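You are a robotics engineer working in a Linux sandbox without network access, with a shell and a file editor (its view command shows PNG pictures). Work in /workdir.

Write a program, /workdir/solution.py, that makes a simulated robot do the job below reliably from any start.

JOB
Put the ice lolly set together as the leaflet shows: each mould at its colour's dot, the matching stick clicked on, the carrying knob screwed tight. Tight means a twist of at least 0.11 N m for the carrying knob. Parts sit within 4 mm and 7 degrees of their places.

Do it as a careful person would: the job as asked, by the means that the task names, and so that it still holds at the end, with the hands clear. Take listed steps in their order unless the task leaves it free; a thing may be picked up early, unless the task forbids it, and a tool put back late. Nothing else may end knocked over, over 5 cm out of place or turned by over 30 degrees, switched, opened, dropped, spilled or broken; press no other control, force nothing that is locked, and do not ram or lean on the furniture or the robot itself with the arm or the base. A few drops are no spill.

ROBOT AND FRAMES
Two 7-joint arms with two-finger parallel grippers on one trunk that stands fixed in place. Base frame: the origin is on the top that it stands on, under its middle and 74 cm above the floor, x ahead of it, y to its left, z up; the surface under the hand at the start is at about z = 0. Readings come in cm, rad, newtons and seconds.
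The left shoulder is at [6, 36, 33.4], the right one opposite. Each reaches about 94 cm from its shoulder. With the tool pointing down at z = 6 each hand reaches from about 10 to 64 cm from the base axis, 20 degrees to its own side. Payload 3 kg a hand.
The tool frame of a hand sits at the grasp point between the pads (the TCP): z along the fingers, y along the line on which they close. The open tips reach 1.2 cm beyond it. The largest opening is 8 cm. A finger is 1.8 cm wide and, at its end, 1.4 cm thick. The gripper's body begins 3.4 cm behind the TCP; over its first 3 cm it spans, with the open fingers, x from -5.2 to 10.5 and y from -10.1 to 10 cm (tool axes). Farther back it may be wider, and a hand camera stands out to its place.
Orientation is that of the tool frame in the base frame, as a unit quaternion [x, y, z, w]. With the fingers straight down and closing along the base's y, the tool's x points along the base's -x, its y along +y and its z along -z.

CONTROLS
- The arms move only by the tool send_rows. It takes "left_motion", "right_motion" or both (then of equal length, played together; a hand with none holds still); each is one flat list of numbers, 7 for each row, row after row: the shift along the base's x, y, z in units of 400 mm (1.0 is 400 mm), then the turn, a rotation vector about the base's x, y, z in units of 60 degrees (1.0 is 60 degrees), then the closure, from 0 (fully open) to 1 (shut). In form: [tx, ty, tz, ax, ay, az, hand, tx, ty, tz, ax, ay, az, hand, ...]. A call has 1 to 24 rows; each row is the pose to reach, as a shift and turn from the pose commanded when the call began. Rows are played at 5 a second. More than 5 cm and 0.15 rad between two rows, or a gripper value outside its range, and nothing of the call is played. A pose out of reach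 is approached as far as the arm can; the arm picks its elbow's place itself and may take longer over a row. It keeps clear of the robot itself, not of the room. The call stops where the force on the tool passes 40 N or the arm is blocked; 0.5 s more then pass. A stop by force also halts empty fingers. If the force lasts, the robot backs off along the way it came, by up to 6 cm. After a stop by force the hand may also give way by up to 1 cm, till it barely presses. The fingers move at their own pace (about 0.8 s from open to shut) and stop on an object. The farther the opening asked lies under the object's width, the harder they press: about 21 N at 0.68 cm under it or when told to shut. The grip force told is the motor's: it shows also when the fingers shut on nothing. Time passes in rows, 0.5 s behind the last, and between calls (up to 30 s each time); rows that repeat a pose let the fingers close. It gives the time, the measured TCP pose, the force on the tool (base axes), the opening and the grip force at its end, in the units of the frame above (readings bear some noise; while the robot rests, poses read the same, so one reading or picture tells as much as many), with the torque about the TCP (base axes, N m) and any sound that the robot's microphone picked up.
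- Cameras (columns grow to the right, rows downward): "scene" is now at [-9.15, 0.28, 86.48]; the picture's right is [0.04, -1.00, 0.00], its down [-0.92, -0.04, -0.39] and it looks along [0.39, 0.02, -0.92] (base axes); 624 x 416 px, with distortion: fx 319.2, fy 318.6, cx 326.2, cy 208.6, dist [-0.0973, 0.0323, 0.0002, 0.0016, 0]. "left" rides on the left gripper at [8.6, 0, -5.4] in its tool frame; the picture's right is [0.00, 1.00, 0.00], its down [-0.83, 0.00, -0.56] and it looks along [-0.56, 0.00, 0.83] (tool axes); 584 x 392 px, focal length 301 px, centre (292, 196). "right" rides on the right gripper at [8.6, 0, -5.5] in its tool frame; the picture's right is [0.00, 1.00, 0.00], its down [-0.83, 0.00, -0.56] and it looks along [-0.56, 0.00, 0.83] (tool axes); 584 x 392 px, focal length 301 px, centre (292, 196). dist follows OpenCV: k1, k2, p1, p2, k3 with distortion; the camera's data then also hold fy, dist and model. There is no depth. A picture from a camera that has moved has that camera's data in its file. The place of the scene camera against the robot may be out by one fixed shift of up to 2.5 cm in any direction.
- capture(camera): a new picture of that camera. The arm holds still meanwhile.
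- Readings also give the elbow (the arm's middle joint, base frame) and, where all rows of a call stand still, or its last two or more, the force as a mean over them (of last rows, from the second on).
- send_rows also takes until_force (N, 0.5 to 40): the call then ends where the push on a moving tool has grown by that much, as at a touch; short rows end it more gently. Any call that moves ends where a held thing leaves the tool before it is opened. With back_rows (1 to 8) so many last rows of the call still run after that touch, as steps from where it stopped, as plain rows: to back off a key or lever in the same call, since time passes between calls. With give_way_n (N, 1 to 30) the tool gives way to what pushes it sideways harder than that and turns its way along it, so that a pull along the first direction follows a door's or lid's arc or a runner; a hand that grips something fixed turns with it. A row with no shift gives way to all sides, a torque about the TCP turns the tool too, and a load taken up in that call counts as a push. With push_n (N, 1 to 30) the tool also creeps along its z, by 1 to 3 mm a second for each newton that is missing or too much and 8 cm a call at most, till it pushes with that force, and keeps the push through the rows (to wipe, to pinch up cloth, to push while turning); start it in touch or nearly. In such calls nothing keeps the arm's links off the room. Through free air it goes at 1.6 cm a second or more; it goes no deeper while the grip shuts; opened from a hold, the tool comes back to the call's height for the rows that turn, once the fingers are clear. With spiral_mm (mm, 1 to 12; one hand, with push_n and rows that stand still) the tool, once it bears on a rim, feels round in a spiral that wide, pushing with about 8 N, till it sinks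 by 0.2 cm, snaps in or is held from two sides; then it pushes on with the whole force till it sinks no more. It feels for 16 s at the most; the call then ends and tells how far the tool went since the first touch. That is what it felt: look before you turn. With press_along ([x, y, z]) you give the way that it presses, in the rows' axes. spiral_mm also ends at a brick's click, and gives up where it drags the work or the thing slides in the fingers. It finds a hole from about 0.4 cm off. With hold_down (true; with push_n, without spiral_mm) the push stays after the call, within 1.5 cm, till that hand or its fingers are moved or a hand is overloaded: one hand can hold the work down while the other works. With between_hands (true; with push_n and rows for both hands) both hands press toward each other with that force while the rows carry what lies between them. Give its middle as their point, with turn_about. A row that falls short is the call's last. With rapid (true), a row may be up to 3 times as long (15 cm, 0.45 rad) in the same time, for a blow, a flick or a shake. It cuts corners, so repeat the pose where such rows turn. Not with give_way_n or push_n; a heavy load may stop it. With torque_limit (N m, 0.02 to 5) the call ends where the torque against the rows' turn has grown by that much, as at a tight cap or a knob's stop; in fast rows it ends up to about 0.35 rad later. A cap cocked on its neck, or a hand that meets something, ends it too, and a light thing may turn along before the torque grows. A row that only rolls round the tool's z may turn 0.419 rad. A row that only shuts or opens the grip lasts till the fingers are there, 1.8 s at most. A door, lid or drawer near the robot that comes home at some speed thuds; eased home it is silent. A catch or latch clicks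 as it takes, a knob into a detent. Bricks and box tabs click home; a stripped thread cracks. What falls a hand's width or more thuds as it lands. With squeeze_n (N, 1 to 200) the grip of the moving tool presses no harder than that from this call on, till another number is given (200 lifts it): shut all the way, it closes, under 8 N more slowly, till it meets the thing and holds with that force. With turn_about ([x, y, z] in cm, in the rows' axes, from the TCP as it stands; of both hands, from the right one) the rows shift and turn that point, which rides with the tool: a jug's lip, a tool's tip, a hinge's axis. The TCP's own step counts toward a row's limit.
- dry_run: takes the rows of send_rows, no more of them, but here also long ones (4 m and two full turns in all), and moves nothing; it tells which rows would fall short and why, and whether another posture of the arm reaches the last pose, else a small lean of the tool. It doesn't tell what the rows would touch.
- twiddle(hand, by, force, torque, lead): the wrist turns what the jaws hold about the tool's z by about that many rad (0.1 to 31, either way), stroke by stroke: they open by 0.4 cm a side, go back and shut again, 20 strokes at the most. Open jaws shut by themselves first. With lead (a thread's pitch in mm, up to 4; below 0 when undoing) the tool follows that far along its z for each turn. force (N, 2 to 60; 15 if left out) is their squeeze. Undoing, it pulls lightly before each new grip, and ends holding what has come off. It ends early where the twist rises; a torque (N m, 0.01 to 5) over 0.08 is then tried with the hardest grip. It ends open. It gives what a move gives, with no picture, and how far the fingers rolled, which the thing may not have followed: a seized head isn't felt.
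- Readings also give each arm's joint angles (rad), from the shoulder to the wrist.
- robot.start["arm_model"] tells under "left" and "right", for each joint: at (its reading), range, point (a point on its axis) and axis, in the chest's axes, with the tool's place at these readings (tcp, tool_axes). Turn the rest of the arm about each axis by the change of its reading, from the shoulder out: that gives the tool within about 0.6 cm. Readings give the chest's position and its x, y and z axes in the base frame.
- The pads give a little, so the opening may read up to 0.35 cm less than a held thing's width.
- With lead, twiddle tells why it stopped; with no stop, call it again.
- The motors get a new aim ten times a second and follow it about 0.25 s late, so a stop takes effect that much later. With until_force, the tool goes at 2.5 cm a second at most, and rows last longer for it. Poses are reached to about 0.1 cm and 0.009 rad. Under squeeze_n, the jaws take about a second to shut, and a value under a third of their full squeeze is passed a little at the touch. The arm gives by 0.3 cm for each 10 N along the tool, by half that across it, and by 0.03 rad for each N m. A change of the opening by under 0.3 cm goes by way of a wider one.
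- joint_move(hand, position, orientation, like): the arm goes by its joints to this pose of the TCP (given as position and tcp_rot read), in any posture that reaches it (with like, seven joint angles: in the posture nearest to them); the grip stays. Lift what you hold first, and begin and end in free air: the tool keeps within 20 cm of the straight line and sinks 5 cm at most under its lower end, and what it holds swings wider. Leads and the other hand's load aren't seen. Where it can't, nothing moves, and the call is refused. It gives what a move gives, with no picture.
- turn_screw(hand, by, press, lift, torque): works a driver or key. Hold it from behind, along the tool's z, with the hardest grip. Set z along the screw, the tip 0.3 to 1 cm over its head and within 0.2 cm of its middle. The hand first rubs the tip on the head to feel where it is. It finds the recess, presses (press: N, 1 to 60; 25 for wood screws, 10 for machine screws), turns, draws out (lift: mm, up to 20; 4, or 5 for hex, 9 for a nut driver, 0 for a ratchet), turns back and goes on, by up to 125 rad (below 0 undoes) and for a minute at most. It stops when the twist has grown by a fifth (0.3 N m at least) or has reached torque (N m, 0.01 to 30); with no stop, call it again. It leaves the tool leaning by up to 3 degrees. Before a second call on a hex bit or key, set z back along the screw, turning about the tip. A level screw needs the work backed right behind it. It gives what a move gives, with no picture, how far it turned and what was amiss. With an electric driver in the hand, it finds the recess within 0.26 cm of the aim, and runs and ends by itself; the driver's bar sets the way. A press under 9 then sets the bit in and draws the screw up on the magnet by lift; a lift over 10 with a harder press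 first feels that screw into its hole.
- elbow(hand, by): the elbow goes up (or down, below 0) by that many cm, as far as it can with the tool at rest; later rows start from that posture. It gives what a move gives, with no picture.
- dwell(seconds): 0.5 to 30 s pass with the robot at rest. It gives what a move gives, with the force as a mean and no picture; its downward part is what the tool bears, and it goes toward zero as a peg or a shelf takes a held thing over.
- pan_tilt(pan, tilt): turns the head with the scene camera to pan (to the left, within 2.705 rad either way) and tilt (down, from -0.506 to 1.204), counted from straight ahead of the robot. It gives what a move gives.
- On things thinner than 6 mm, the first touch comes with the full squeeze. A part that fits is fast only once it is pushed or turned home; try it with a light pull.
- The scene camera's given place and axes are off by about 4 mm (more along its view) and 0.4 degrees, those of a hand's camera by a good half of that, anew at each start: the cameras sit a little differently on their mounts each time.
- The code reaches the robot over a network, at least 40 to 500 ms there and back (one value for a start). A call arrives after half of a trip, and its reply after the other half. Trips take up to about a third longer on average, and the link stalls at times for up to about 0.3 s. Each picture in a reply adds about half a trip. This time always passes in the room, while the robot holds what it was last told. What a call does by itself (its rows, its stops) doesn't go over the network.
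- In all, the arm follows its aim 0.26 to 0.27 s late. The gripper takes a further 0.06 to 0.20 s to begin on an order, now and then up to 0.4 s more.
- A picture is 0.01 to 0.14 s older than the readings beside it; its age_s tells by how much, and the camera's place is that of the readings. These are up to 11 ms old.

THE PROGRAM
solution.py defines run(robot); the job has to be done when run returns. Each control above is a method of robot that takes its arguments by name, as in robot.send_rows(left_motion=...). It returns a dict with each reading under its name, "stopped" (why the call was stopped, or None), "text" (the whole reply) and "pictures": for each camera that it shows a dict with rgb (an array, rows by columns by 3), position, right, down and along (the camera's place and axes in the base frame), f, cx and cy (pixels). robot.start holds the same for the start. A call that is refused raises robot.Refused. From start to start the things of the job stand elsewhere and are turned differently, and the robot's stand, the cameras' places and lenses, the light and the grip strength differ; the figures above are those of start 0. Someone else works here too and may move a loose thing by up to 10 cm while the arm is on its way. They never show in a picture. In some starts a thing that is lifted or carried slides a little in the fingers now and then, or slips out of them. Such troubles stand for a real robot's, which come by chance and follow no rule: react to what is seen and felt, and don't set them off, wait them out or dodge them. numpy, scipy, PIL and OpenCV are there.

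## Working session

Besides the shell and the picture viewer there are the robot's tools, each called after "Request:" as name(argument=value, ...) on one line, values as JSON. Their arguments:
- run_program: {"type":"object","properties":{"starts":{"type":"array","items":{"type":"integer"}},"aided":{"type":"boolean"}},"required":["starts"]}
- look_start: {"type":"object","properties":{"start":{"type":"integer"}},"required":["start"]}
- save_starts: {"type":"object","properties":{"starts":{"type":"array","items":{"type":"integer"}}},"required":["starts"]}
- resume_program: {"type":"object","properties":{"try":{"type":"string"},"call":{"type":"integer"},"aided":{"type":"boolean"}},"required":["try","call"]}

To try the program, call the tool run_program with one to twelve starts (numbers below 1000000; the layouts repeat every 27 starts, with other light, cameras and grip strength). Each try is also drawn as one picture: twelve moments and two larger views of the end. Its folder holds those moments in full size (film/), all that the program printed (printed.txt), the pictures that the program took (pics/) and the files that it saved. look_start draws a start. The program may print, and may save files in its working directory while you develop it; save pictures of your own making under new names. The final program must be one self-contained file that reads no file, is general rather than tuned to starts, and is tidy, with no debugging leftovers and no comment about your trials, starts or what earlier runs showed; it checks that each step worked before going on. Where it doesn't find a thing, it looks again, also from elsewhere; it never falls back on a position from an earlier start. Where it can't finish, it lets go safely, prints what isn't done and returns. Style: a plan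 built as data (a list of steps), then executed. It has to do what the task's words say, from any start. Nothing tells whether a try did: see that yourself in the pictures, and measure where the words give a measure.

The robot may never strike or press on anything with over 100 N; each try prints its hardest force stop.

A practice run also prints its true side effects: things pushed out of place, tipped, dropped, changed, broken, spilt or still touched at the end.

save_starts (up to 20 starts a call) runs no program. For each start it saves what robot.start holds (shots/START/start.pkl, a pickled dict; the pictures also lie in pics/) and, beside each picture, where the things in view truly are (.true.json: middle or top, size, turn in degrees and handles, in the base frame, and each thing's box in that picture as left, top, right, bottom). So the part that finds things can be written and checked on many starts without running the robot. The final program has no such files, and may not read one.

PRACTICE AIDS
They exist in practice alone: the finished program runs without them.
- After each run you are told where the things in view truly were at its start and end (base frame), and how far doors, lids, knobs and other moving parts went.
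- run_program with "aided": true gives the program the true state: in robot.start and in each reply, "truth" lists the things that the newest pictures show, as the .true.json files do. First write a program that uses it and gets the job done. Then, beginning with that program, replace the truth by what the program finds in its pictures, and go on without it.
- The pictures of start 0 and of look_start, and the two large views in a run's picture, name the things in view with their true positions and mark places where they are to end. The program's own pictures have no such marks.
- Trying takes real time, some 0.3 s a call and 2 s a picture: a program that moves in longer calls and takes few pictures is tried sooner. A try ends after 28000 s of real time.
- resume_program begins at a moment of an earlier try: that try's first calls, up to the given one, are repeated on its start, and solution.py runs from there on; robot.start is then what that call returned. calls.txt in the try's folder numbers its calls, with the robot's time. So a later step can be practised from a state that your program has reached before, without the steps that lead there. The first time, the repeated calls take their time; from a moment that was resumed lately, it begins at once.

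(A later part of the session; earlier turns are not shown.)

```bash
cd /workdir && cat src/00_head.py src/10_geometry.py src/20_arm.py src/30_space.py
```

```text
"""Puts the ice lolly set together: six moulds, six sticks and the carrying knob."""

import contextlib
import functools
import itertools
from collections import namedtuple

import cv2
import numpy as np
from scipy import ndimage
from scipy.sparse.csgraph import dijkstra
from scipy.spatial.transform import Rotation
# ----------------------------------------------------------------------------
# Poses and solids.  Lengths are in cm; a pose is a 4 x 4 matrix, and most
# functions take whole stacks of them.
# ----------------------------------------------------------------------------

EX, EY, EZ = np.eye(3)


def unit(v):
    v = np.asarray(v, float)
    return v / np.maximum(np.linalg.norm(v, axis=-1, keepdims=True), 1e-9)


def length(v):
    return np.linalg.norm(v, axis=-1)


def pose(rotation=np.eye(3), position=(0, 0, 0)):
    shape = np.broadcast_shapes(np.shape(rotation)[:-2], np.shape(position)[:-1])
    T = np.zeros(shape + (4, 4))
    T[..., :3, :3], T[..., :3, 3], T[..., 3, 3] = rotation, position, 1
    return T


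def shift(*position):
    return pose(position=position if len(position) == 3 else position[0])


def turn(axis, angle):
    """The turn about coordinate axis 0, 1 or 2."""
    i, j = (axis + 1) % 3, (axis + 2) % 3
    T = np.zeros(np.shape(angle) + (4, 4))
    T[..., axis, axis] = T[..., 3, 3] = 1
    T[..., i, i] = T[..., j, j] = np.cos(angle)
    T[..., j, i] = np.sin(angle)
    T[..., i, j] = -T[..., j, i]
    return T


def flat_pose(x, y, yaw, z=0.0):
    return shift(np.stack(np.broadcast_arrays(x, y, z), -1)) @ turn(2, yaw)


def inverse(T):
    back = np.swapaxes(T[..., :3, :3], -1, -2)
    return pose(back, -(back @ T[..., :3, 3:])[..., 0])


def apply(T, points):
    """Points (n, 3) moved by poses (..., 4, 4) give (..., n, 3)."""
    return np.asarray(points, float) @ np.swapaxes(T[..., :3, :3], -1, -2) + T[..., None, :3, 3]


def rotation_of(vector):
    vector = np.asarray(vector, float)
    return Rotation.from_rotvec(vector.reshape(-1, 3)).as_matrix().reshape(vector.shape + (3,))


def difference(A, B):
    """Shift and rotation vector, in the outer frame, that lead from A to B."""
    R = B[..., :3, :3] @ np.swapaxes(A[..., :3, :3], -1, -2)
    spin = Rotation.from_matrix(R.reshape(-1, 3, 3)).as_rotvec().reshape(R.shape[:-1])
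    return np.concatenate([B[..., :3, 3] - A[..., :3, 3], spin], -1)


def nudged(T, step):
    """The opposite of difference: T shifted and turned about its own origin."""
    step = np.asarray(step, float)
    return pose(rotation_of(step[..., 3:]) @ T[..., :3, :3], T[..., :3, 3] + step[..., :3])


def apart(A, B):
    """Distance and angle between two poses."""
    step = difference(A, B)
    return length(step[..., :3]), length(step[..., 3:])


def frame_along(z, x_hint):
    z = unit(z)
    y = unit(np.cross(z, np.asarray(x_hint) + [1e-4, 2e-4, 3e-4]))
    return pose(np.stack([np.cross(y, z), y, z], -1))


def sphere_points(count):
    k = np.arange(count) + 0.5
    z, angle = 1 - 2 * k / count, k * np.pi * (3 - 5 ** 0.5)
    return np.stack([np.sqrt(1 - z * z) * np.cos(angle), np.sqrt(1 - z * z) * np.sin(angle), z], -1)


CORNERS = np.array(list(itertools.product((-1, 1), repeat=3)), float)


class Boxes:
    """A set of boxes: poses (..., n, 4, 4) and half sizes (n, 3)."""

    def __init__(self, T=np.zeros((0, 4, 4)), half=np.zeros((0, 3))):
        self.T, self.half = T, half

    @staticmethod
    def spanning(*spans):
        """From (x0, x1, y0, y1, z0, z1) for each box."""
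        spans = np.array(spans, float).reshape(-1, 3, 2)
        return Boxes(shift(spans.mean(-1)), np.abs(spans[..., 1] - spans[..., 0]) / 2)

    def __len__(self):
        return len(self.half)

    def __add__(self, other):
        return Boxes(np.concatenate([self.T, other.T]), np.concatenate([self.half, other.half]))

    def __getitem__(self, which):
        return Boxes(self.T[which], self.half[which])

    def at(self, T):
        return Boxes(T[..., None, :, :] @ self.T, self.half)

    def grown(self, by):
        return Boxes(self.T, self.half + by)

    def corners(self):
        return apply(self.T, CORNERS * self.half[:, None])

    def local(self, points):
        """Points (..., 3) in the frame of every box: (..., n, 3)."""
        back = inverse(self.T)
        flat = points.reshape(-1, 3) @ back[:, :3, :3].reshape(-1, 3).T + back[:, :3, 3].ravel()
        return flat.reshape(points.shape[:-1] + (len(self), 3))

    def distances(self, points):
        """Signed distance of points (..., 3) to every box: (..., n)."""
        d = np.abs(self.local(points)) - self.half
        deepest = np.maximum(np.maximum(d[..., 0], d[..., 1]), d[..., 2])
        np.maximum(d, 0, out=d)
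        return np.sqrt(np.einsum("...i,...i", d, d)) + np.minimum(deepest, 0)

    def near(self, point, reach):
        return self[self.distances(np.asarray(point, float)) < reach]

    def hides(self, eye, points):
        """Whether a box lies on the line of sight to each point."""
        start = self.local(eye)
        ray = self.local(points) - start + 1e-9
        a, b = (-self.half - start) / ray, (self.half - start) / ray
        enter, leave = np.minimum(a, b).max(-1), np.maximum(a, b).min(-1)
        return ((enter < leave) & (enter < 1) & (leave > 0)).any(-1)

    def gap(self, moving, enough=3.0):
        """Lower bound of the distance to each of a stack of box sets; below 0 they overlap."""
        if not len(self) or not len(moving):
            return np.full(moving.T.shape[:-3], 99.0)
        gaps = self.distances(moving.T[..., :3, 3]) - length(moving.half)[:, None]
        close = np.nonzero(gaps < enough)
        M = inverse(self.T)[close[-1]] @ moving.T[close[:-1]]
        a, b = self.half[close[-1]], moving.half[close[-2]]
        R, t = M[:, :3, :3], M[:, :3, 3]
        size = np.abs(R)
        best = np.maximum(np.abs(t) - a - np.einsum("nij,nj->ni", size, b),
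                          np.abs(np.einsum("nij,ni->nj", R, t)) - b - np.einsum("nij,ni->nj", size, a))
        one, two = [1, 2, 0], [2, 0, 1]
        across = (np.abs(t[:, two, None] * R[:, one] - t[:, one, None] * R[:, two])
                  - a[:, one, None] * size[:, two] - a[:, two, None] * size[:, one]
                  - b[:, None, one] * size[:, :, two] - b[:, None, two] * size[:, :, one])
        sine = np.sqrt(np.maximum(1 - R * R, 1e-9))
        across = np.where(sine > 0.05, across / sine, -99)
        gaps[close] = np.maximum(np.maximum(best.max(-1), across.max((-1, -2))), gaps[close])
        return gaps.min((-1, -2))


def joined(sets):
    return sum(sets, Boxes())


def column(radius, low, high, count=4):
    """Boxes that together make an upright prism with twice that many sides."""
    half = radius * np.tan(np.pi / 2 / count)
    side = Boxes.spanning((-radius, radius, -half, half, low, high))
    return joined(side.at(turn(2, k * np.pi / count)) for k in range(count))
# ----------------------------------------------------------------------------
# The arms: kinematics and shape.
# ----------------------------------------------------------------------------

HANDS = ("left", "right")
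WIDEST = 8.0

# From each joint to the next, with the arm stretched upward; the last ends at the TCP.
LINKS = np.array([[0, 0, 0], [0, 0, 0], [0, 0, 0], [8.25, 0, 31.6], [-8.25, 0, 38.4],
                  [0, 0, 0], [-8.8, 0, 20.7]])

# Balls that fill the right arm (link, x, y, z, radius); the left is its mirror image.
ARM_BALLS = np.array([
    [0, 0, 0, -29, 6.8], [0, 0, 0, -23, 6.4], [0, 0, 0, -17, 6.0], [0, 0, -1.5, -11, 6.0],
    [0, 0, -5, -5.5, 5.8], [0, 0, -7.3, 0, 5.9], [0, 0, 0, 0, 6.0], [0, 0, 7.3, 0, 5.9],
    [1, 0, 5, 5.5, 5.8], [1, 0, 1.5, 11, 6.0], [1, 0, 0, 17, 6.0],
    [2, 0, 0, 22, 5.9], [2, 3, -2.5, 26.5, 5.7],
    [3, 0, -5.8, 0, 5.6], [3, 0, 0, 0, 5.6], [3, 0, 5.8, 0, 5.6], [3, -5, 2.5, 5, 5.6],
    [3, -8.25, 0, 10, 5.8], [4, 0, 0, -23, 5.6],
    [4, 0, 4.5, -18.5, 4.6], [4, 0, 7.5, -14, 3.8], [4, 0, 8.5, -10, 3.9], [4, 0, 8.8, -5.5, 4.2],
    [4, 0, 8.2, 0, 5.1], [4, 0, 3, 0, 5.0], [5, 0, 0, 0, 4.8], [5, -4.5, 0, 0, 4.7],
    [5, -8.8, 0, -5, 4.5], [5, -8.8, 0, 0, 4.6], [5, -8.8, 0, 4, 4.6]])
BALL_LINK = ARM_BALLS[:, 0].astype(int)
BALL_RADIUS = ARM_BALLS[:, 4]
ROOT_BALLS, INNER_BALLS = slice(0, 10), slice(0, 23)
MOVING_BALLS, FAR_BALLS = slice(4, None), slice(22, None)

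GRIPPER_BODY = Boxes.spanning(
    (-2.05, 2.05, -10.2, 10.2, -11.6, -3.4), (-5.2, -2, -1.6, 1.6, -7.9, -4.1),
    (7.4, 11.2, -1.4, 1.4, -8.2, -4.5), (2, 8, -0.7, 0.7, -9.9, -6.8),
    (-3.2, 3.2, -2.6, 2.6, -11, -9.2), (-4.4, 4.4, -2.4, 2.4, -16, -10.8),
    (-3.5, 3.5, -3.8, 3.8, -16, -10.8), (-2.2, 2.2, -9.2, 9.2, -15, -11.2))
SHUT_GRIPPER = GRIPPER_BODY + Boxes.spanning(*[
    (-width, width, side * inner, side * outer, low, high) for side in (-1, 1)
    for width, inner, outer, low, high in ((0.9, 0, 1.45, -0.9, 1.2), (1.0, 0.8, 2.1, -2.0, -0.9),
                                           (1.05, 0.8, 2.7, -3.4, -2.0))])
FINGER_SIDES = np.outer([0] * len(GRIPPER_BODY) + [-1] * 3 + [1] * 3, EY)


def gripper(opening):
    return Boxes(shift(np.multiply.outer(opening, FINGER_SIDES / 2)) @ SHUT_GRIPPER.T, SHUT_GRIPPER.half)


def backed(tool, by):
    """The tool drawn back along its fingers."""
    return tool @ shift(0, 0, -by)


def raised(T, by):
    return shift(0, 0, by) @ T


FOOT = Boxes.spanning((-15.5, 3, -9.8, 9.8, 0, 2), (-15.5, 0, -7.5, 7.5, 0, 12), (0, 7.3, -5.5, 5.5, 0, 3))
FARTHEST_BACK = -0.95


class Arm:
    """Geometry of one arm.  Joint values are as the robot reads them.

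    The robot does not let the gripper's body into the guarded space around either arm's foot.
    """

    def __init__(self, model, chest):
        self.shoulder = np.array(model["point"][0]) + chest
        self.mirror = np.sign(model["axis"][0][2])
        self.signs = np.where(np.arange(7) % 2, 1, self.mirror)
        self.low, self.high = np.array(model["range"]).T
        self.ball_places = ARM_BALLS[:, 1:4] * [1, self.mirror, 1]
        self.low[1] = FARTHEST_BACK
        self.foot = FOOT.at(shift(self.shoulder * [1, 1, 0]))
        self.guarded = joined((FOOT.grown(2.0) + column(10, 0, 15.3, 6)).at(shift(self.shoulder * [1, side, 0]))
                              for side in (1, -1))

    def frames(self, q):
        angles = np.asarray(q) * self.signs
        T, frames = shift(self.shoulder), []
        for i in range(7):
            step = turn(1 if i % 2 else 2, angles[..., i])
            step[..., :3, 3] = LINKS[i]
            T = T @ step
            frames.append(T)
        return np.stack(frames, -3)

    def tool(self, q):
        return self.frames(q)[..., 6, :, :]

    def balls(self, frames):
        F = frames[..., BALL_LINK, :3, :]
        return np.einsum("...ij,...j->...i", F[..., :3], self.ball_places) + F[..., 3]

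    def slack(self, q):
        """How far the joints are from their ends, and the elbow from folding or stretching."""
        ends = np.minimum(q - self.low, self.high - q).min(-1)
        folded = self.high[3] - q[..., 3] - 0.1 * np.sin(q[..., 4]) ** 2
        return np.minimum(ends, np.minimum(folded, q[..., 3] - 0.62))

    def postures(self, tools, margin=0.1):
        """Joint values that reach each pose, one for every few degrees of the last joint.

        Returns the postures and the number of the pose that each belongs to.
        """
        rolls = np.arange(self.low[6] + margin, self.high[6] - margin, 0.11) * self.mirror
        index, q7 = (a.ravel() for a in np.meshgrid(np.arange(len(tools)), rolls, indexing="ij"))
        R6 = tools[index, :3, :3] @ turn(2, -q7)[:, :3, :3]
        wrist = tools[index, :3, 3] - R6 @ LINKS[6] - self.shoulder
        upper, fore = length(LINKS[3]), length(LINKS[4])
        cosine = (length(wrist) ** 2 - upper ** 2 - fore ** 2) / (2 * upper * fore)
        q4 = np.arccos(np.clip(cosine, -1, 1)) + np.arccos(LINKS[3] @ LINKS[4] / (upper * fore))
        in_forearm = turn(1, -q4)[:, :3, :3] @ LINKS[3] + LINKS[4]
        in_hand = np.einsum("nji,nj->ni", R6, wrist)
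        ratio = in_forearm[:, 2] / np.hypot(in_hand[:, 0], in_hand[:, 2])
        keep = (cosine < 1) & (q4 < self.high[3]) & (np.abs(ratio) < 1)
        index, q7, q4, R6, in_forearm, in_hand, ratio = (
            a[keep] for a in (index, q7, q4, R6, in_forearm, in_hand, ratio))
        found = []
        for bend in (1, -1):
            q6 = bend * np.arccos(ratio) - np.arctan2(in_hand[:, 0], in_hand[:, 2])
            ahead = np.cos(q6) * in_hand[:, 0] + np.sin(q6) * in_hand[:, 2]
            q5 = np.arctan2(0, in_forearm[:, 0]) - np.arctan2(in_hand[:, 1], ahead)
            R3 = R6 @ (turn(1, -q6) @ turn(2, -q5) @ turn(1, -q4))[:, :3, :3]
            for s in (1, -1):
                found.append(np.stack([np.arctan2(s * R3[:, 1, 2], s * R3[:, 0, 2]),
                                       s * np.arccos(np.clip(R3[:, 2, 2], -1, 1)),
                                       np.arctan2(s * R3[:, 2, 1], -s * R3[:, 2, 0]),
                                       q4, q5, q6, q7], -1))
        q = (np.concatenate(found) * self.signs - self.low) % (2 * np.pi) + self.low
        keep = (self.slack(q) > margin) & (np.abs(q[:, [0, 2]]).max(-1) < 2.2)
        return q[keep], np.tile(index, 4)[keep]

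    def follow(self, q, goal, rounds=5):
        """The postures nearest to q that reach the goals, and whether they do."""
        q = np.array(q, float)
        weight = np.array([1, 1, 1, 30, 30, 30.0])
        for _ in range(rounds):
            F = self.frames(q)
            axes = np.where((np.arange(7) % 2)[:, None], F[..., :3, 1], F[..., :3, 2]) * self.signs[:, None]
            J = np.concatenate([np.cross(axes, F[..., 6:, :3, 3] - F[..., :3, 3]), axes], -1) * weight
            error = difference(F[..., 6, :, :], goal) * weight
            step = (J @ np.linalg.solve(np.swapaxes(J, -1, -2) @ J + 0.5 * np.eye(6), error[..., None]))[..., 0]
            q += step * np.minimum(1, 0.5 / (np.abs(step).max(-1, keepdims=True) + 1e-9))
        distance, angle = apart(self.tool(q), goal)
        return q, (distance < 0.1) & (angle < 0.01)

    def awkwardness(self, q):
        """Low for an upright elbow, a plain wrist and joints far from their ends."""
        return (0.25 * q[..., 2] ** 2 + 0.06 * q[..., 4] ** 2
                + 6 * np.maximum(0.25 - self.slack(q), 0) + 0.5 * np.maximum(0.2 - np.abs(q[..., 5]), 0))
# ----------------------------------------------------------------------------
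# Finding a way.
# ----------------------------------------------------------------------------

TRAVEL_MARGIN = 2.0
ELBOW_PLAY = 1.0


class Space:
    """What one arm, with the boxes that its tool carries, has to keep clear of."""

    def __init__(self, arm, carried, solids, balls=np.zeros((0, 3))):
        self.arm, self.carried, self.solids, self.balls = arm, carried, solids, balls

    def clearance(self, q):
        """The least distance for each posture; distances to the arm itself count double."""
        frames = self.arm.frames(q)
        tool, balls = frames[:, 6], self.arm.balls(frames)
        moving, radius = balls[:, MOVING_BALLS], BALL_RADIUS[MOVING_BALLS, None]
        own = [self.arm.foot.gap(self.carried.at(tool)), self.arm.guarded.gap(GRIPPER_BODY.at(tool), 1.0),
               length(balls[:, FAR_BALLS, None] - balls[:, None, ROOT_BALLS])
               - BALL_RADIUS[FAR_BALLS, None] - BALL_RADIUS[ROOT_BALLS],
               self.carried.distances(apply(inverse(tool), balls[:, INNER_BALLS]))
               - BALL_RADIUS[INNER_BALLS, None]]
        gaps = [self.solids.distances(moving) - radius - ELBOW_PLAY,
                self.solids.gap(self.carried.at(tool))] + [2 * gap for gap in own]
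        if len(self.balls):
            others = BALL_RADIUS[:len(self.balls)]
            gaps += [length(moving[:, :, None] - self.balls) - radius - others - ELBOW_PLAY,
                     self.carried.distances(apply(inverse(tool), self.balls)) - others[:, None]]
        return np.min([gap.reshape(len(q), -1).min(1) for gap in gaps], 0)

    def between(self, a, b):
        """Postures on the straight way from a to b, about 2 cm apart."""
        tools = self.arm.frames(np.linspace(a, b, 5))
        distance, angle = apart(tools[:-1], tools[1:])
        return np.linspace(a, b, 3 + int((distance + 11 * angle).sum(0).max() / 2))

    def retreats(self, q):
        """Postures like q with the tool lifted or drawn back."""
        tool = self.arm.tool(q)
        goals = [raised(backed(tool, back), up) for up, back in ((0, 5), (6, 0), (0, 12), (14, 0), (26, 0))]
        return self.arm.follow(np.tile(q, (len(goals), 1)), np.array(goals), rounds=4)[0]

    def route(self, start, goal, dice, margin, barred):
        """Postures to go through, each on a straight way from the one before, or None.

        It keeps that margin where it can, and keeps away from the barred postures.
        """
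        ends = np.array([start, goal])
        at_ends, end_tools = self.clearance(ends), self.arm.tool(ends)

        def free(q, growth):
            distance, angle = apart(self.arm.tool(q)[:, None], end_tools)
            needed = (at_ends - 0.15 + growth * (distance + 5 * angle)).min(1)
            near_barred = [np.abs(q - other).max(1) < min(0.35, 0.7 * np.abs(other - ends).max(1).min())
                           for other in barred]
            return ((self.clearance(q) > np.minimum(needed, margin))
                    & (self.arm.slack(q) > min(0.05, self.arm.slack(ends).min() - 0.02))
                    & ~np.any(near_barred, 0))

        if free(self.between(start, goal), 0.2).all():
            return [goal]
        ups = np.concatenate([self.retreats(q) for q in (start, goal, ends.mean(0))])
        for count, spread, growth in ((0, 0, 0.2), (60, 0.3, 0.1), (200, 0.6, 0.05), (300, 1.0, 0.0)):
            a, b = (ups[dice.integers(len(ups), size=count)] for _ in range(2))
            nodes = np.concatenate([ups, a + (b - a) * dice.random((count, 1))
                                    + spread * dice.normal(size=(count, 7))])
            nodes = np.concatenate([ends, nodes[free(nodes, growth)][:90]])
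            way = self.shortest(nodes, lambda q: free(q, growth).all())
            if way is not None:
                return way
        return None

    def shortest(self, nodes, passes, tries=150):
        """The shortest way from the first node to the second; only promising legs are tested."""
        cost = np.abs(nodes[:, None] - nodes).max(-1) + 0.3 * length(nodes[:, None] - nodes) + 0.7
        passed = set()
        for _ in range(tries):
            before = dijkstra(cost, indices=0, return_predecessors=True)[1]
            if before[1] < 0:
                return None
            way = [1]
            while way[0]:
                way.insert(0, before[way[0]])
            for i, j in zip(way, way[1:]):
                if (i, j) not in passed and not passes(self.between(nodes[i], nodes[j])):
                    cost[i, j] = cost[j, i] = np.inf
                    break
                passed.add((i, j))
            else:
                return list(nodes[way[1:]])
        return None

    def legs(self, a, b):
        """The straight way from a to b, cut into legs on which the tool strays little."""
        path = self.arm.tool(np.linspace(a, b, 15))[:, :3, 3]
        stray = length(path - np.linspace(path[0], path[-1], 15)).max()
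        sink = min(path[0, 2], path[-1, 2]) - path[:, 2].min()
        if stray < 15 and sink < 3:
            return [b]
        return self.legs(a, (a + b) / 2) + self.legs((a + b) / 2, b)

    def reach(self, paths):
        """For each path of tool poses: the best posture to end it in, and what that costs."""
        best, costs = np.zeros((len(paths), 7)), np.full(len(paths), np.inf)
        if not len(paths):
            return best, costs
        q, index = self.arm.postures(paths[:, 0])
        order = np.lexsort((self.arm.awkwardness(q), index))
        rank = np.arange(len(order)) - np.searchsorted(index[order], index[order])
        chosen = order[np.isin(rank, (0, 2, 5, 9, 14, 21))]
        q, index, cost = q[chosen], index[chosen], np.zeros(len(chosen))
        for step in range(paths.shape[1]):
            if len(q):
                q, reached = self.arm.follow(q, paths[index, step], rounds=4 if step else 0)
                gap = self.clearance(q)
                cost = np.maximum(cost, self.arm.awkwardness(q) + 0.5 * np.maximum(2 - gap, 0))
                good = reached & (gap > 0.3) & (self.arm.slack(q) > 0.07)
                q, index, cost = q[good], index[good], cost[good]
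        order = np.argsort(-cost)
        best[index[order]], costs[index[order]] = q[order], cost[order]
        return best, costs

    def cheapest(self, q, cost):
        """The number of the cheapest posture with room around it, or None."""
        order = np.argsort(cost)[:3000]
        for first in range(0, len(order), 150):
            free = self.clearance(q[order[first:first + 150]]) > TRAVEL_MARGIN
            if free.any():
                return order[first + free.argmax()]
        return None
```

```bash
cd /workdir && cat src/40_things.py src/45_vision.py
```

```text
# ----------------------------------------------------------------------------
# The things of the job.  Each has its z along its upright axis and its x along
# its longer side.
# ----------------------------------------------------------------------------

def rounded(width, depth, radius, z):
    """The outline of a rectangle with round corners."""
    angle = np.pi / 2 * (np.arange(4)[:, None] + np.linspace(0, 1, 4))
    corner = np.array([[1, 1], [-1, 1], [-1, -1], [1, -1]]) * [width / 2 - radius, depth / 2 - radius]
    xy = corner[:, None] + radius * np.stack([np.cos(angle), np.sin(angle)], -1)
    return np.column_stack([xy.reshape(-1, 2), np.full(16, z)])


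def slab(width, depth, radius, low, high):
    return np.concatenate([rounded(width, depth, radius, z) for z in (low, high)])


def ring(radius, z, count=12):
    angle = 2 * np.pi * np.arange(count) / count
    return np.column_stack([radius * np.cos(angle), radius * np.sin(angle), np.full(count, z)])


def rod(radius, low, high):
    return np.concatenate([ring(radius, low), ring(radius, high)])


def tongue(width, thickness, root, tip):
    """A flat bar along z with a round end."""
    angle, out = np.linspace(0, np.pi, 7), np.sign(tip - root) * width / 2
    side = [(width / 2 * np.cos(a), tip - out + out * np.sin(a)) for a in angle]
    side += [(-width / 2, root), (width / 2, root)]
    return np.array([(x, y, z) for x, z in side for y in (-thickness / 2, thickness / 2)])


class Shape:
    """Convex pieces, each given by its corners, and boxes that enclose them.

    The heights are those of its middle where it stands upright: on the table or in a holder.
    A hole is the outline of an opening that faces up.
    """

    def __init__(self, *pieces, boxes=None, heights=(), is_round=False, is_hole=False):
        self.pieces, self.heights, self.is_round, self.is_hole = pieces, heights, is_round, is_hole
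        self.points = np.concatenate(pieces)
        self.boxes = boxes or Boxes.spanning(*[np.stack([p.min(0), p.max(0)], -1) for p in pieces])


COLOURS = ("red", "orange", "yellow", "green", "blue", "purple")

MOULD = Shape(np.concatenate([rounded(3.95, 1.95, 0.45, -4.0), rounded(4.6, 2.6, 0.5, 4.0)]),
              boxes=Boxes.spanning((-2.3, 2.3, -1.3, 1.3, 0, 4), (-2.12, 2.12, -1.12, 1.12, -4, 0)),
              heights=(4.0, 4.5, 6.2))
MOUTH = Shape(rounded(4.28, 2.3, 0.42, 4.0), is_hole=True)
STICK = Shape(tongue(1.2, 0.3, 0.3, -4.7), slab(3.8, 1.8, 0.3, 0.3, 0.9),
              slab(5.4, 3.2, 0.8, 0.9, 1.3), tongue(2.2, 1.2, 1.3, 4.7), heights=(4.7, 5.9, 7.6))
KNOB = Shape(rod(0.75, -5.15, -3.55), rod(0.6, -3.55, 3.45), rod(1.57, 3.45, 5.15),
             heights=(5.15, 5.65, 7.35, 11.0), is_round=True)
TOPS = {MOULD: MOUTH, STICK: STICK, KNOB: Shape(KNOB.pieces[-1])}

RACK_TOP, STUD_TOP, STAND_TOP, BLOCK_TOP = 5.14, 6.3, 6.8, 2.2
RACK = Shape(slab(22.6, 13.6, 0, 0, RACK_TOP), slab(0.7, 0.7, 0, RACK_TOP, STUD_TOP))
RACK_SLOTS = {colour: np.array([7.2 * (k % 3 - 1), 3.4 if k < 3 else -3.4, 0]) for k, colour in enumerate(COLOURS)}
RACK_DOTS = {colour: np.array([x, np.sign(y) * 5.75, RACK_TOP]) for colour, (x, y, _) in RACK_SLOTS.items()}
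DOTS = {colour: Shape(ring(0.755, 0, 24) + dot) for colour, dot in RACK_DOTS.items()}

# The drying stand is a bridge: a plate on two walls.
STAND = Shape(slab(25, 17, 0, 0, STAND_TOP),
              boxes=Boxes.spanning((-12.5, 12.5, -8.5, 8.5, 6.1, STAND_TOP),
                                   (-12.5, -11.8, -8.5, 8.5, 0, 6.1), (11.8, 12.5, -8.5, 8.5, 0, 6.1)))
STAND_SLOTS = np.array([(x, y, 5.9) for x in (-7.8, 0, 7.8) for y in (-4, 4)])

# The leaflet stands like a tent; its printed side faces its -y.
LEAFLET_FOOT, LEAFLET_TOP = np.array([0, -9.65, 0]), np.array([0, 3.75, 26.5])
LEAFLET = Shape(
    np.array([edge + [x, 0, 0] for edge in (LEAFLET_FOOT, LEAFLET_TOP) for x in (-21, 21)]),
    boxes=(Boxes.spanning((-21, 21, 0, 0.6, 0, 29.7)).at(shift(LEAFLET_FOOT) @ turn(0, -0.468))
           + Boxes.spanning((-21, 21, -4, 9.65, 0, 9), (-21, 21, 0, 8, 9, 19), (-21, 21, 3, 6, 19, 26.5))))


class Thing:
    """Something on the table.  Its pose is None while it is in a hand or its place is not known."""

    def __init__(self, name, shape, colour="white"):
        self.name, self.shape, self.colour = name, shape, colour
        self.pose = None

    def solids(self):
        return Boxes() if self.pose is None else self.shape.boxes.at(self.pose)


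class Part(Thing):
    """A thing that belongs on the rack, at seat in the rack's frame."""

    def __init__(self, name, shape, colour, seat):
        super().__init__(name, shape, colour)
        self.seat, self.is_set, self.is_tight = seat, False, False
        self.match, self.views, self.failed_grips = 0.0, [], []

    def forget(self):
        self.pose, self.match, self.views, self.is_set = None, 0.0, [], False

    def top(self):
        """The outline that shows best while it stands in a holder."""
        return [(TOPS[self.shape], self.colour)]

    def outlines(self):
        return [(shape, self.colour) for shape in ((MOULD, MOUTH) if self.shape is MOULD else (self.shape,))]
# ----------------------------------------------------------------------------
# Pictures, and fitting shapes to them.
# ----------------------------------------------------------------------------

# Hue, its tolerance (degrees) and the saturation from which a colour counts.
HUES = {"red": (0, 11, 0.36), "orange": (24, 11, 0.57), "yellow": (50, 13, 0.55),
        "green": (128, 28, 0.26), "blue": (220, 18, 0.37), "purple": (266, 24, 0.22)}
WOOD_TINT = np.array([1.11, 1.0, 0.80])

PICTURE_DOWN = np.array([-0.8264, 0, -0.5631])
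CAMERA_MOUNT = pose(np.stack([EY, PICTURE_DOWN, np.cross(EY, PICTURE_DOWN)], -1), (8.56, 0, -5.47))
MOUNT_SPREAD = np.array([0.13, 0.13, 0.27, 0.003, 0.003, 0.003])


def ramp(value, zero, one):
    return np.clip((value - zero) / (one - zero), 0, 1)


class Lens:
    """What has been learnt about one camera: how it sits on its mount, and its colour cast."""

    def __init__(self):
        self.offset = np.eye(4)
        self.gains = np.ones(3, np.float32)

    def balance(self, views):
        wood = np.concatenate([view.rgb[view.map("wood") > 0.5][::20] for view in views])
        if len(wood) > 100:
            self.gains = np.clip(WOOD_TINT / np.median((wood + 1) / (wood[:, 1:2] + 1), 0), 0.85, 1.15).astype(np.float32)
        for view in views:
            view.maps.clear()


class View:
    """A picture, with the parts of the robot that may be in it.

    The picture's own data and the tool's reading both tell where the camera is; they are averaged.
    """

    def __init__(self, picture, tool, lens, robot):
        self.rgb = np.asarray(picture["rgb"], np.float32)
        self.given = pose(np.array([picture[k] for k in ("right", "down", "along")]).T, picture["position"])
        gap = difference(self.given, tool @ CAMERA_MOUNT)
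        if length(gap[:3]) < 0.3:
            self.given = nudged(self.given, gap / 2)
        self.focus, self.centre = picture["f"], np.array([picture["cx"], picture["cy"]]) - 0.5
        self.lens, self.robot = lens, robot[robot.distances(self.given[:3, 3]) > 1.0]
        self.maps = {}

    def pose(self):
        return self.given @ self.lens.offset

    def eye(self):
        return self.pose()[:3, 3]

    def project(self, points):
        """Pixel of each point, and its depth."""
        camera = self.pose()
        local = (points - camera[:3, 3]) @ camera[:3, :3]
        return self.centre + self.focus * local[..., :2] / np.maximum(local[..., 2:], 0.1), local[..., 2]

    def on_plane(self, pixels, z):
        camera = self.pose()
        rays = np.column_stack([(pixels - self.centre) / self.focus, np.ones(len(pixels))]) @ camera[:3, :3].T
        return camera[:3, 3] + rays * ((z - camera[2, 3]) / np.minimum(rays[:, 2], -1e-3))[:, None]

    def frames(self, pixels, border=3):
        return ((pixels > border) & (pixels < np.array(self.rgb.shape[1::-1]) - 1 - border)).all(-1)

    def shows(self, points, solids=Boxes()):
        pixels, depth = self.project(points)
        shown = self.frames(pixels) & (depth > 1)
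        shown[shown] = ~(self.robot + solids).hides(self.eye(), points[shown])
        return shown

    def unmasked(self):
        """1 where the robot is not in the picture."""
        if "unmasked" not in self.maps:
            mask = np.ones(self.rgb.shape[:2], np.float32)
            for pixels, depth in zip(*self.project(self.robot.corners())):
                if (depth > 1.5).sum() > 3:
                    cv2.fillConvexPoly(mask, cv2.convexHull(pixels[depth > 1.5].astype(np.int32)), 0)
            self.maps["unmasked"] = mask
        return self.maps["unmasked"]

    def covered(self, solids):
        """1 where something stands before the table's top."""
        rows, columns = np.mgrid[2:self.rgb.shape[0]:4, 2:self.rgb.shape[1]:4]
        hidden = solids.hides(self.eye(), self.on_plane(np.column_stack([columns.ravel(), rows.ravel()]), 0.1))
        return cv2.resize(cv2.dilate(np.float32(hidden.reshape(rows.shape)), np.ones((3, 3))), self.rgb.shape[1::-1])

    def specks(self, colour):
        """Like map, without the patches that are too large for a part."""
        if (colour, "specks") not in self.maps:
            sure = self.map(colour)
            size = int(6.5 * self.focus / max(self.eye()[2] - 9, 12) / 4) | 1
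            large = cv2.morphologyEx(cv2.resize(sure, None, fx=0.25, fy=0.25, interpolation=cv2.INTER_AREA),
                                     cv2.MORPH_OPEN, cv2.getStructuringElement(cv2.MORPH_ELLIPSE, (size, size)))
            large = cv2.resize(cv2.dilate(large, np.ones((3, 3))), sure.shape[::-1])
            self.maps[colour, "specks"] = sure * ramp(large, 0.6, 0.2)
        return self.maps[colour, "specks"]

    def map(self, colour):
        """From 0 to 1 for each pixel: how surely it has that colour ("any" is any of the six)."""
        if "hsv" not in self.maps:
            self.maps["hsv"] = cv2.cvtColor(cv2.GaussianBlur(self.rgb, (0, 0), 0.5) * self.lens.gains,
                                            cv2.COLOR_RGB2HSV)
        if colour not in self.maps:
            hue, saturation, value = cv2.split(self.maps["hsv"])
            saturation = saturation * value / (value + 3)
            warmth = saturation * np.cos(np.radians(hue - 38))
            if colour in HUES:
                middle, tolerance, least = HUES[colour]
                off = np.abs((hue - middle + 180) % 360 - 180)
                sure = ramp(off, tolerance + 4, tolerance - 3) * ramp(saturation, least - 0.08, least + 0.08)
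            elif colour == "wood":
                sure = ramp(warmth, 0.13, 0.22) * ramp(saturation, 0.6, 0.5) * ramp(np.abs(hue - 39), 22, 15)
            elif colour == "paper":
                sure = ramp(saturation, 0.23, 0.13) * ramp(value, 40, 60)
            elif colour == "white":
                sure = ramp(warmth, 0.14, 0.04) * ramp(saturation, 0.36, 0.28) * ramp(value, 45, 70)
            else:
                sure = np.max([self.map(other) for other in COLOURS], 0)
            self.maps[colour] = sure.astype(np.float32)
        return self.maps[colour]


def sample(image, pixels):
    flat = np.float32(pixels).reshape(-1, 2)
    padded = np.resize(flat, (len(flat) // 512 + 1, 512, 2))
    values = cv2.remap(image, padded, None, cv2.INTER_LINEAR, borderMode=cv2.BORDER_REPLICATE)
    return values.reshape((-1,) + image.shape[2:])[:len(flat)].reshape(pixels.shape[:-1] + image.shape[2:])


def silhouette(view, shape, T):
    """Points of a shape that lie on its outline in a picture, with the outward direction there."""
    hulls = []
    for piece in shape.pieces:
        pixels, depth = view.project(apply(T, piece))
        if depth.min() > 1:
            order = cv2.convexHull(np.float32(pixels), returnPoints=False).ravel()
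            edge = pixels[np.roll(order, -1)] - pixels[order]
            hulls.append((piece[order], pixels[order], unit(edge[:, ::-1] * [1, -1]), length(edge)))
    spacing = max(2.0, sum(hull[3].sum() for hull in hulls) / 150)
    points, normals = [np.zeros((0, 3))], [np.zeros((0, 2))]
    for corners, pixels, outward, sides in hulls:
        ends = np.cumsum(sides)
        along = np.arange(spacing / 2, ends[-1], spacing)
        side = np.searchsorted(ends, along)
        share = (1 - (ends[side] - along) / sides[side])[:, None]
        at = corners[side] * (1 - share) + np.roll(corners, -1, 0)[side] * share
        beside = view.project(apply(T, at))[0] + 1.5 * outward[side]
        free = np.full(len(at), not shape.is_hole or unit(view.eye() - T[:3, 3]) @ T[:3, 2] > 0.4)
        for _, others, their_outward, _ in hulls:
            if others is not pixels:
                free &= (beside @ their_outward.T - (others * their_outward).sum(1)).max(1) > 0.5
        points.append(at[free])
        normals.append(outward[side][free])
    return np.concatenate(points), np.concatenate(normals)


class Edges:
    """Where the outline of a shape really runs in one picture, looked for near where it should."""

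    def __init__(self, view, shape, colour, T, solids, reach):
        points, normals = silhouette(view, shape, T)
        places = apply(T, points)
        pixels, depth = view.project(places)
        across = (normals @ view.pose()[:3, :2].T) * depth[:, None] / view.focus
        lifted = places + 0.3 * unit(view.eye() - places)
        shown = view.shows(lifted + 2 * across, solids) & view.shows(lifted - across, solids)
        self.view, self.points, self.normals = view, points[shown], normals[shown]
        self.pixels, self.weights, self.contrast = pixels[shown], np.zeros(0), np.zeros(0)
        if shown.any():
            scale = 2 * view.focus / np.median(depth)
            self.trace(colour, shape.is_hole, int(np.clip(reach * scale, 4, 50)), int(np.clip(0.4 * scale, 6, 24)))

    def trace(self, colour, is_hole, half, gloss):
        """Searches half steps of half a pixel to each side.  Gloss may pale so many steps of a rim."""
        steps = np.arange(-half - gloss, half + gloss + 1) / 2
        lines = self.pixels[:, None] + steps[:, None] * self.normals[:, None]
        sure, rgb = sample(self.view.map(colour), lines), np.sqrt(sample(self.view.rgb, lines) + 8)

        def moved(values, by):
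            return values[..., gloss + by:values.shape[-1] - gloss + by]

        inside = np.max([moved(sure, -by) * (1 if by < 6 else 0.8) for by in range(2, gloss + 1, 2)], 0)
        if is_hole:
            light = np.log(rgb ** 2 @ [0.3, 0.59, 0.11])
            step = np.maximum(inside, moved(sure, 3)) * ramp(moved(light, 2) - moved(light, -3), 0, 0.25)
            slope = np.maximum(moved(light, 1) - moved(light, -1), 0)
        else:
            step = np.maximum(inside - (moved(sure, 4) + moved(sure, 6)) / 2, 0)
            change = moved(rgb.transpose(2, 0, 1), 1) - moved(rgb.transpose(2, 0, 1), -1)
            slope = np.linalg.norm(change - 0.6 * change.mean(0), axis=0)
        steps = moved(steps, 0)
        fit = np.sqrt(step) * slope * np.exp(-0.5 * (steps / (0.45 * half)) ** 2)
        rows, best = np.arange(len(fit)), fit.argmax(1)
        window = np.clip(best[:, None] + np.arange(-3, 4), 0, 2 * half)
        peak = slope[rows[:, None], window]
        peak = np.maximum(peak - 0.5 * peak.max(1, keepdims=True), 0) + 1e-9
        offset = (peak * steps[window]).sum(1) / peak.sum(1)
        self.pixels = self.pixels + offset[:, None] * self.normals
        self.weights, self.contrast = step[rows, best], step[:, half]

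    def misses(self, T):
        """By how many pixels the outline misses each edge."""
        return ((self.view.project(apply(T, self.points))[0] - self.pixels) * self.normals).sum(-1)


def settle(misses, weights, spread, prior, softness):
    """One robust step for parameters that are zero now; prior is where they are expected."""
    steps = np.vstack([np.zeros(len(spread)), 1e-4 * np.eye(len(spread))])
    values = misses(steps)
    now, slopes = values[0], (values[1:] - values[0]).T / 1e-4
    step = np.zeros(len(spread))
    for _ in range(3):
        trust = 0.5 * weights / (1 + ((now + slopes @ step) / softness) ** 2) / softness ** 2
        information = slopes.T @ (trust[:, None] * slopes) + np.diag(spread ** -2.0)
        step = np.linalg.solve(information, prior / spread ** 2 - slopes.T @ (trust * now))
    return step


ANY_POSE = np.array([3, 3, 3, 0.6, 0.6, 0.6])
UPRIGHT = np.array([3, 3, 1, 0.004, 0.004, 0.6])
ON_TABLE = np.array([3, 3, 1e-3, 1e-4, 1e-4, 0.3])


def fit(views, outlines, T, solids, spread=ANY_POSE, reaches=(1.0, 0.7, 0.5, 0.3, 0.2, 0.15), frame=np.eye(4)):
    """The pose near T at which coloured outlines match the pictures best, and those edges.

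    The pose may vary by about spread, in shifts and turns along the axes of frame.
    """
    expected, axes = T, np.kron(np.eye(2), frame[:3, :3])
    edges = []
    for reach in reaches:
        edges = [Edges(view, shape, colour, T, solids, reach) for view in views for shape, colour in outlines]
        edges = [found for found in edges if len(found.points)]
        if not edges:
            break
        step = settle(lambda steps: np.hstack([found.misses(nudged(T, steps @ axes.T)) for found in edges]),
                      np.concatenate([found.weights for found in edges]), spread,
                      difference(T, expected) @ axes, max(0.6, 4 * reach))
        T = nudged(T, axes @ step)
    return T, edges


def match(edges):
    """From 0 to 1: how much of an outline is really there.  A few points alone count for little."""
    contrast = np.concatenate([np.zeros(0)] + [found.contrast for found in edges])
    return contrast.sum() / (len(contrast) + 25)
```

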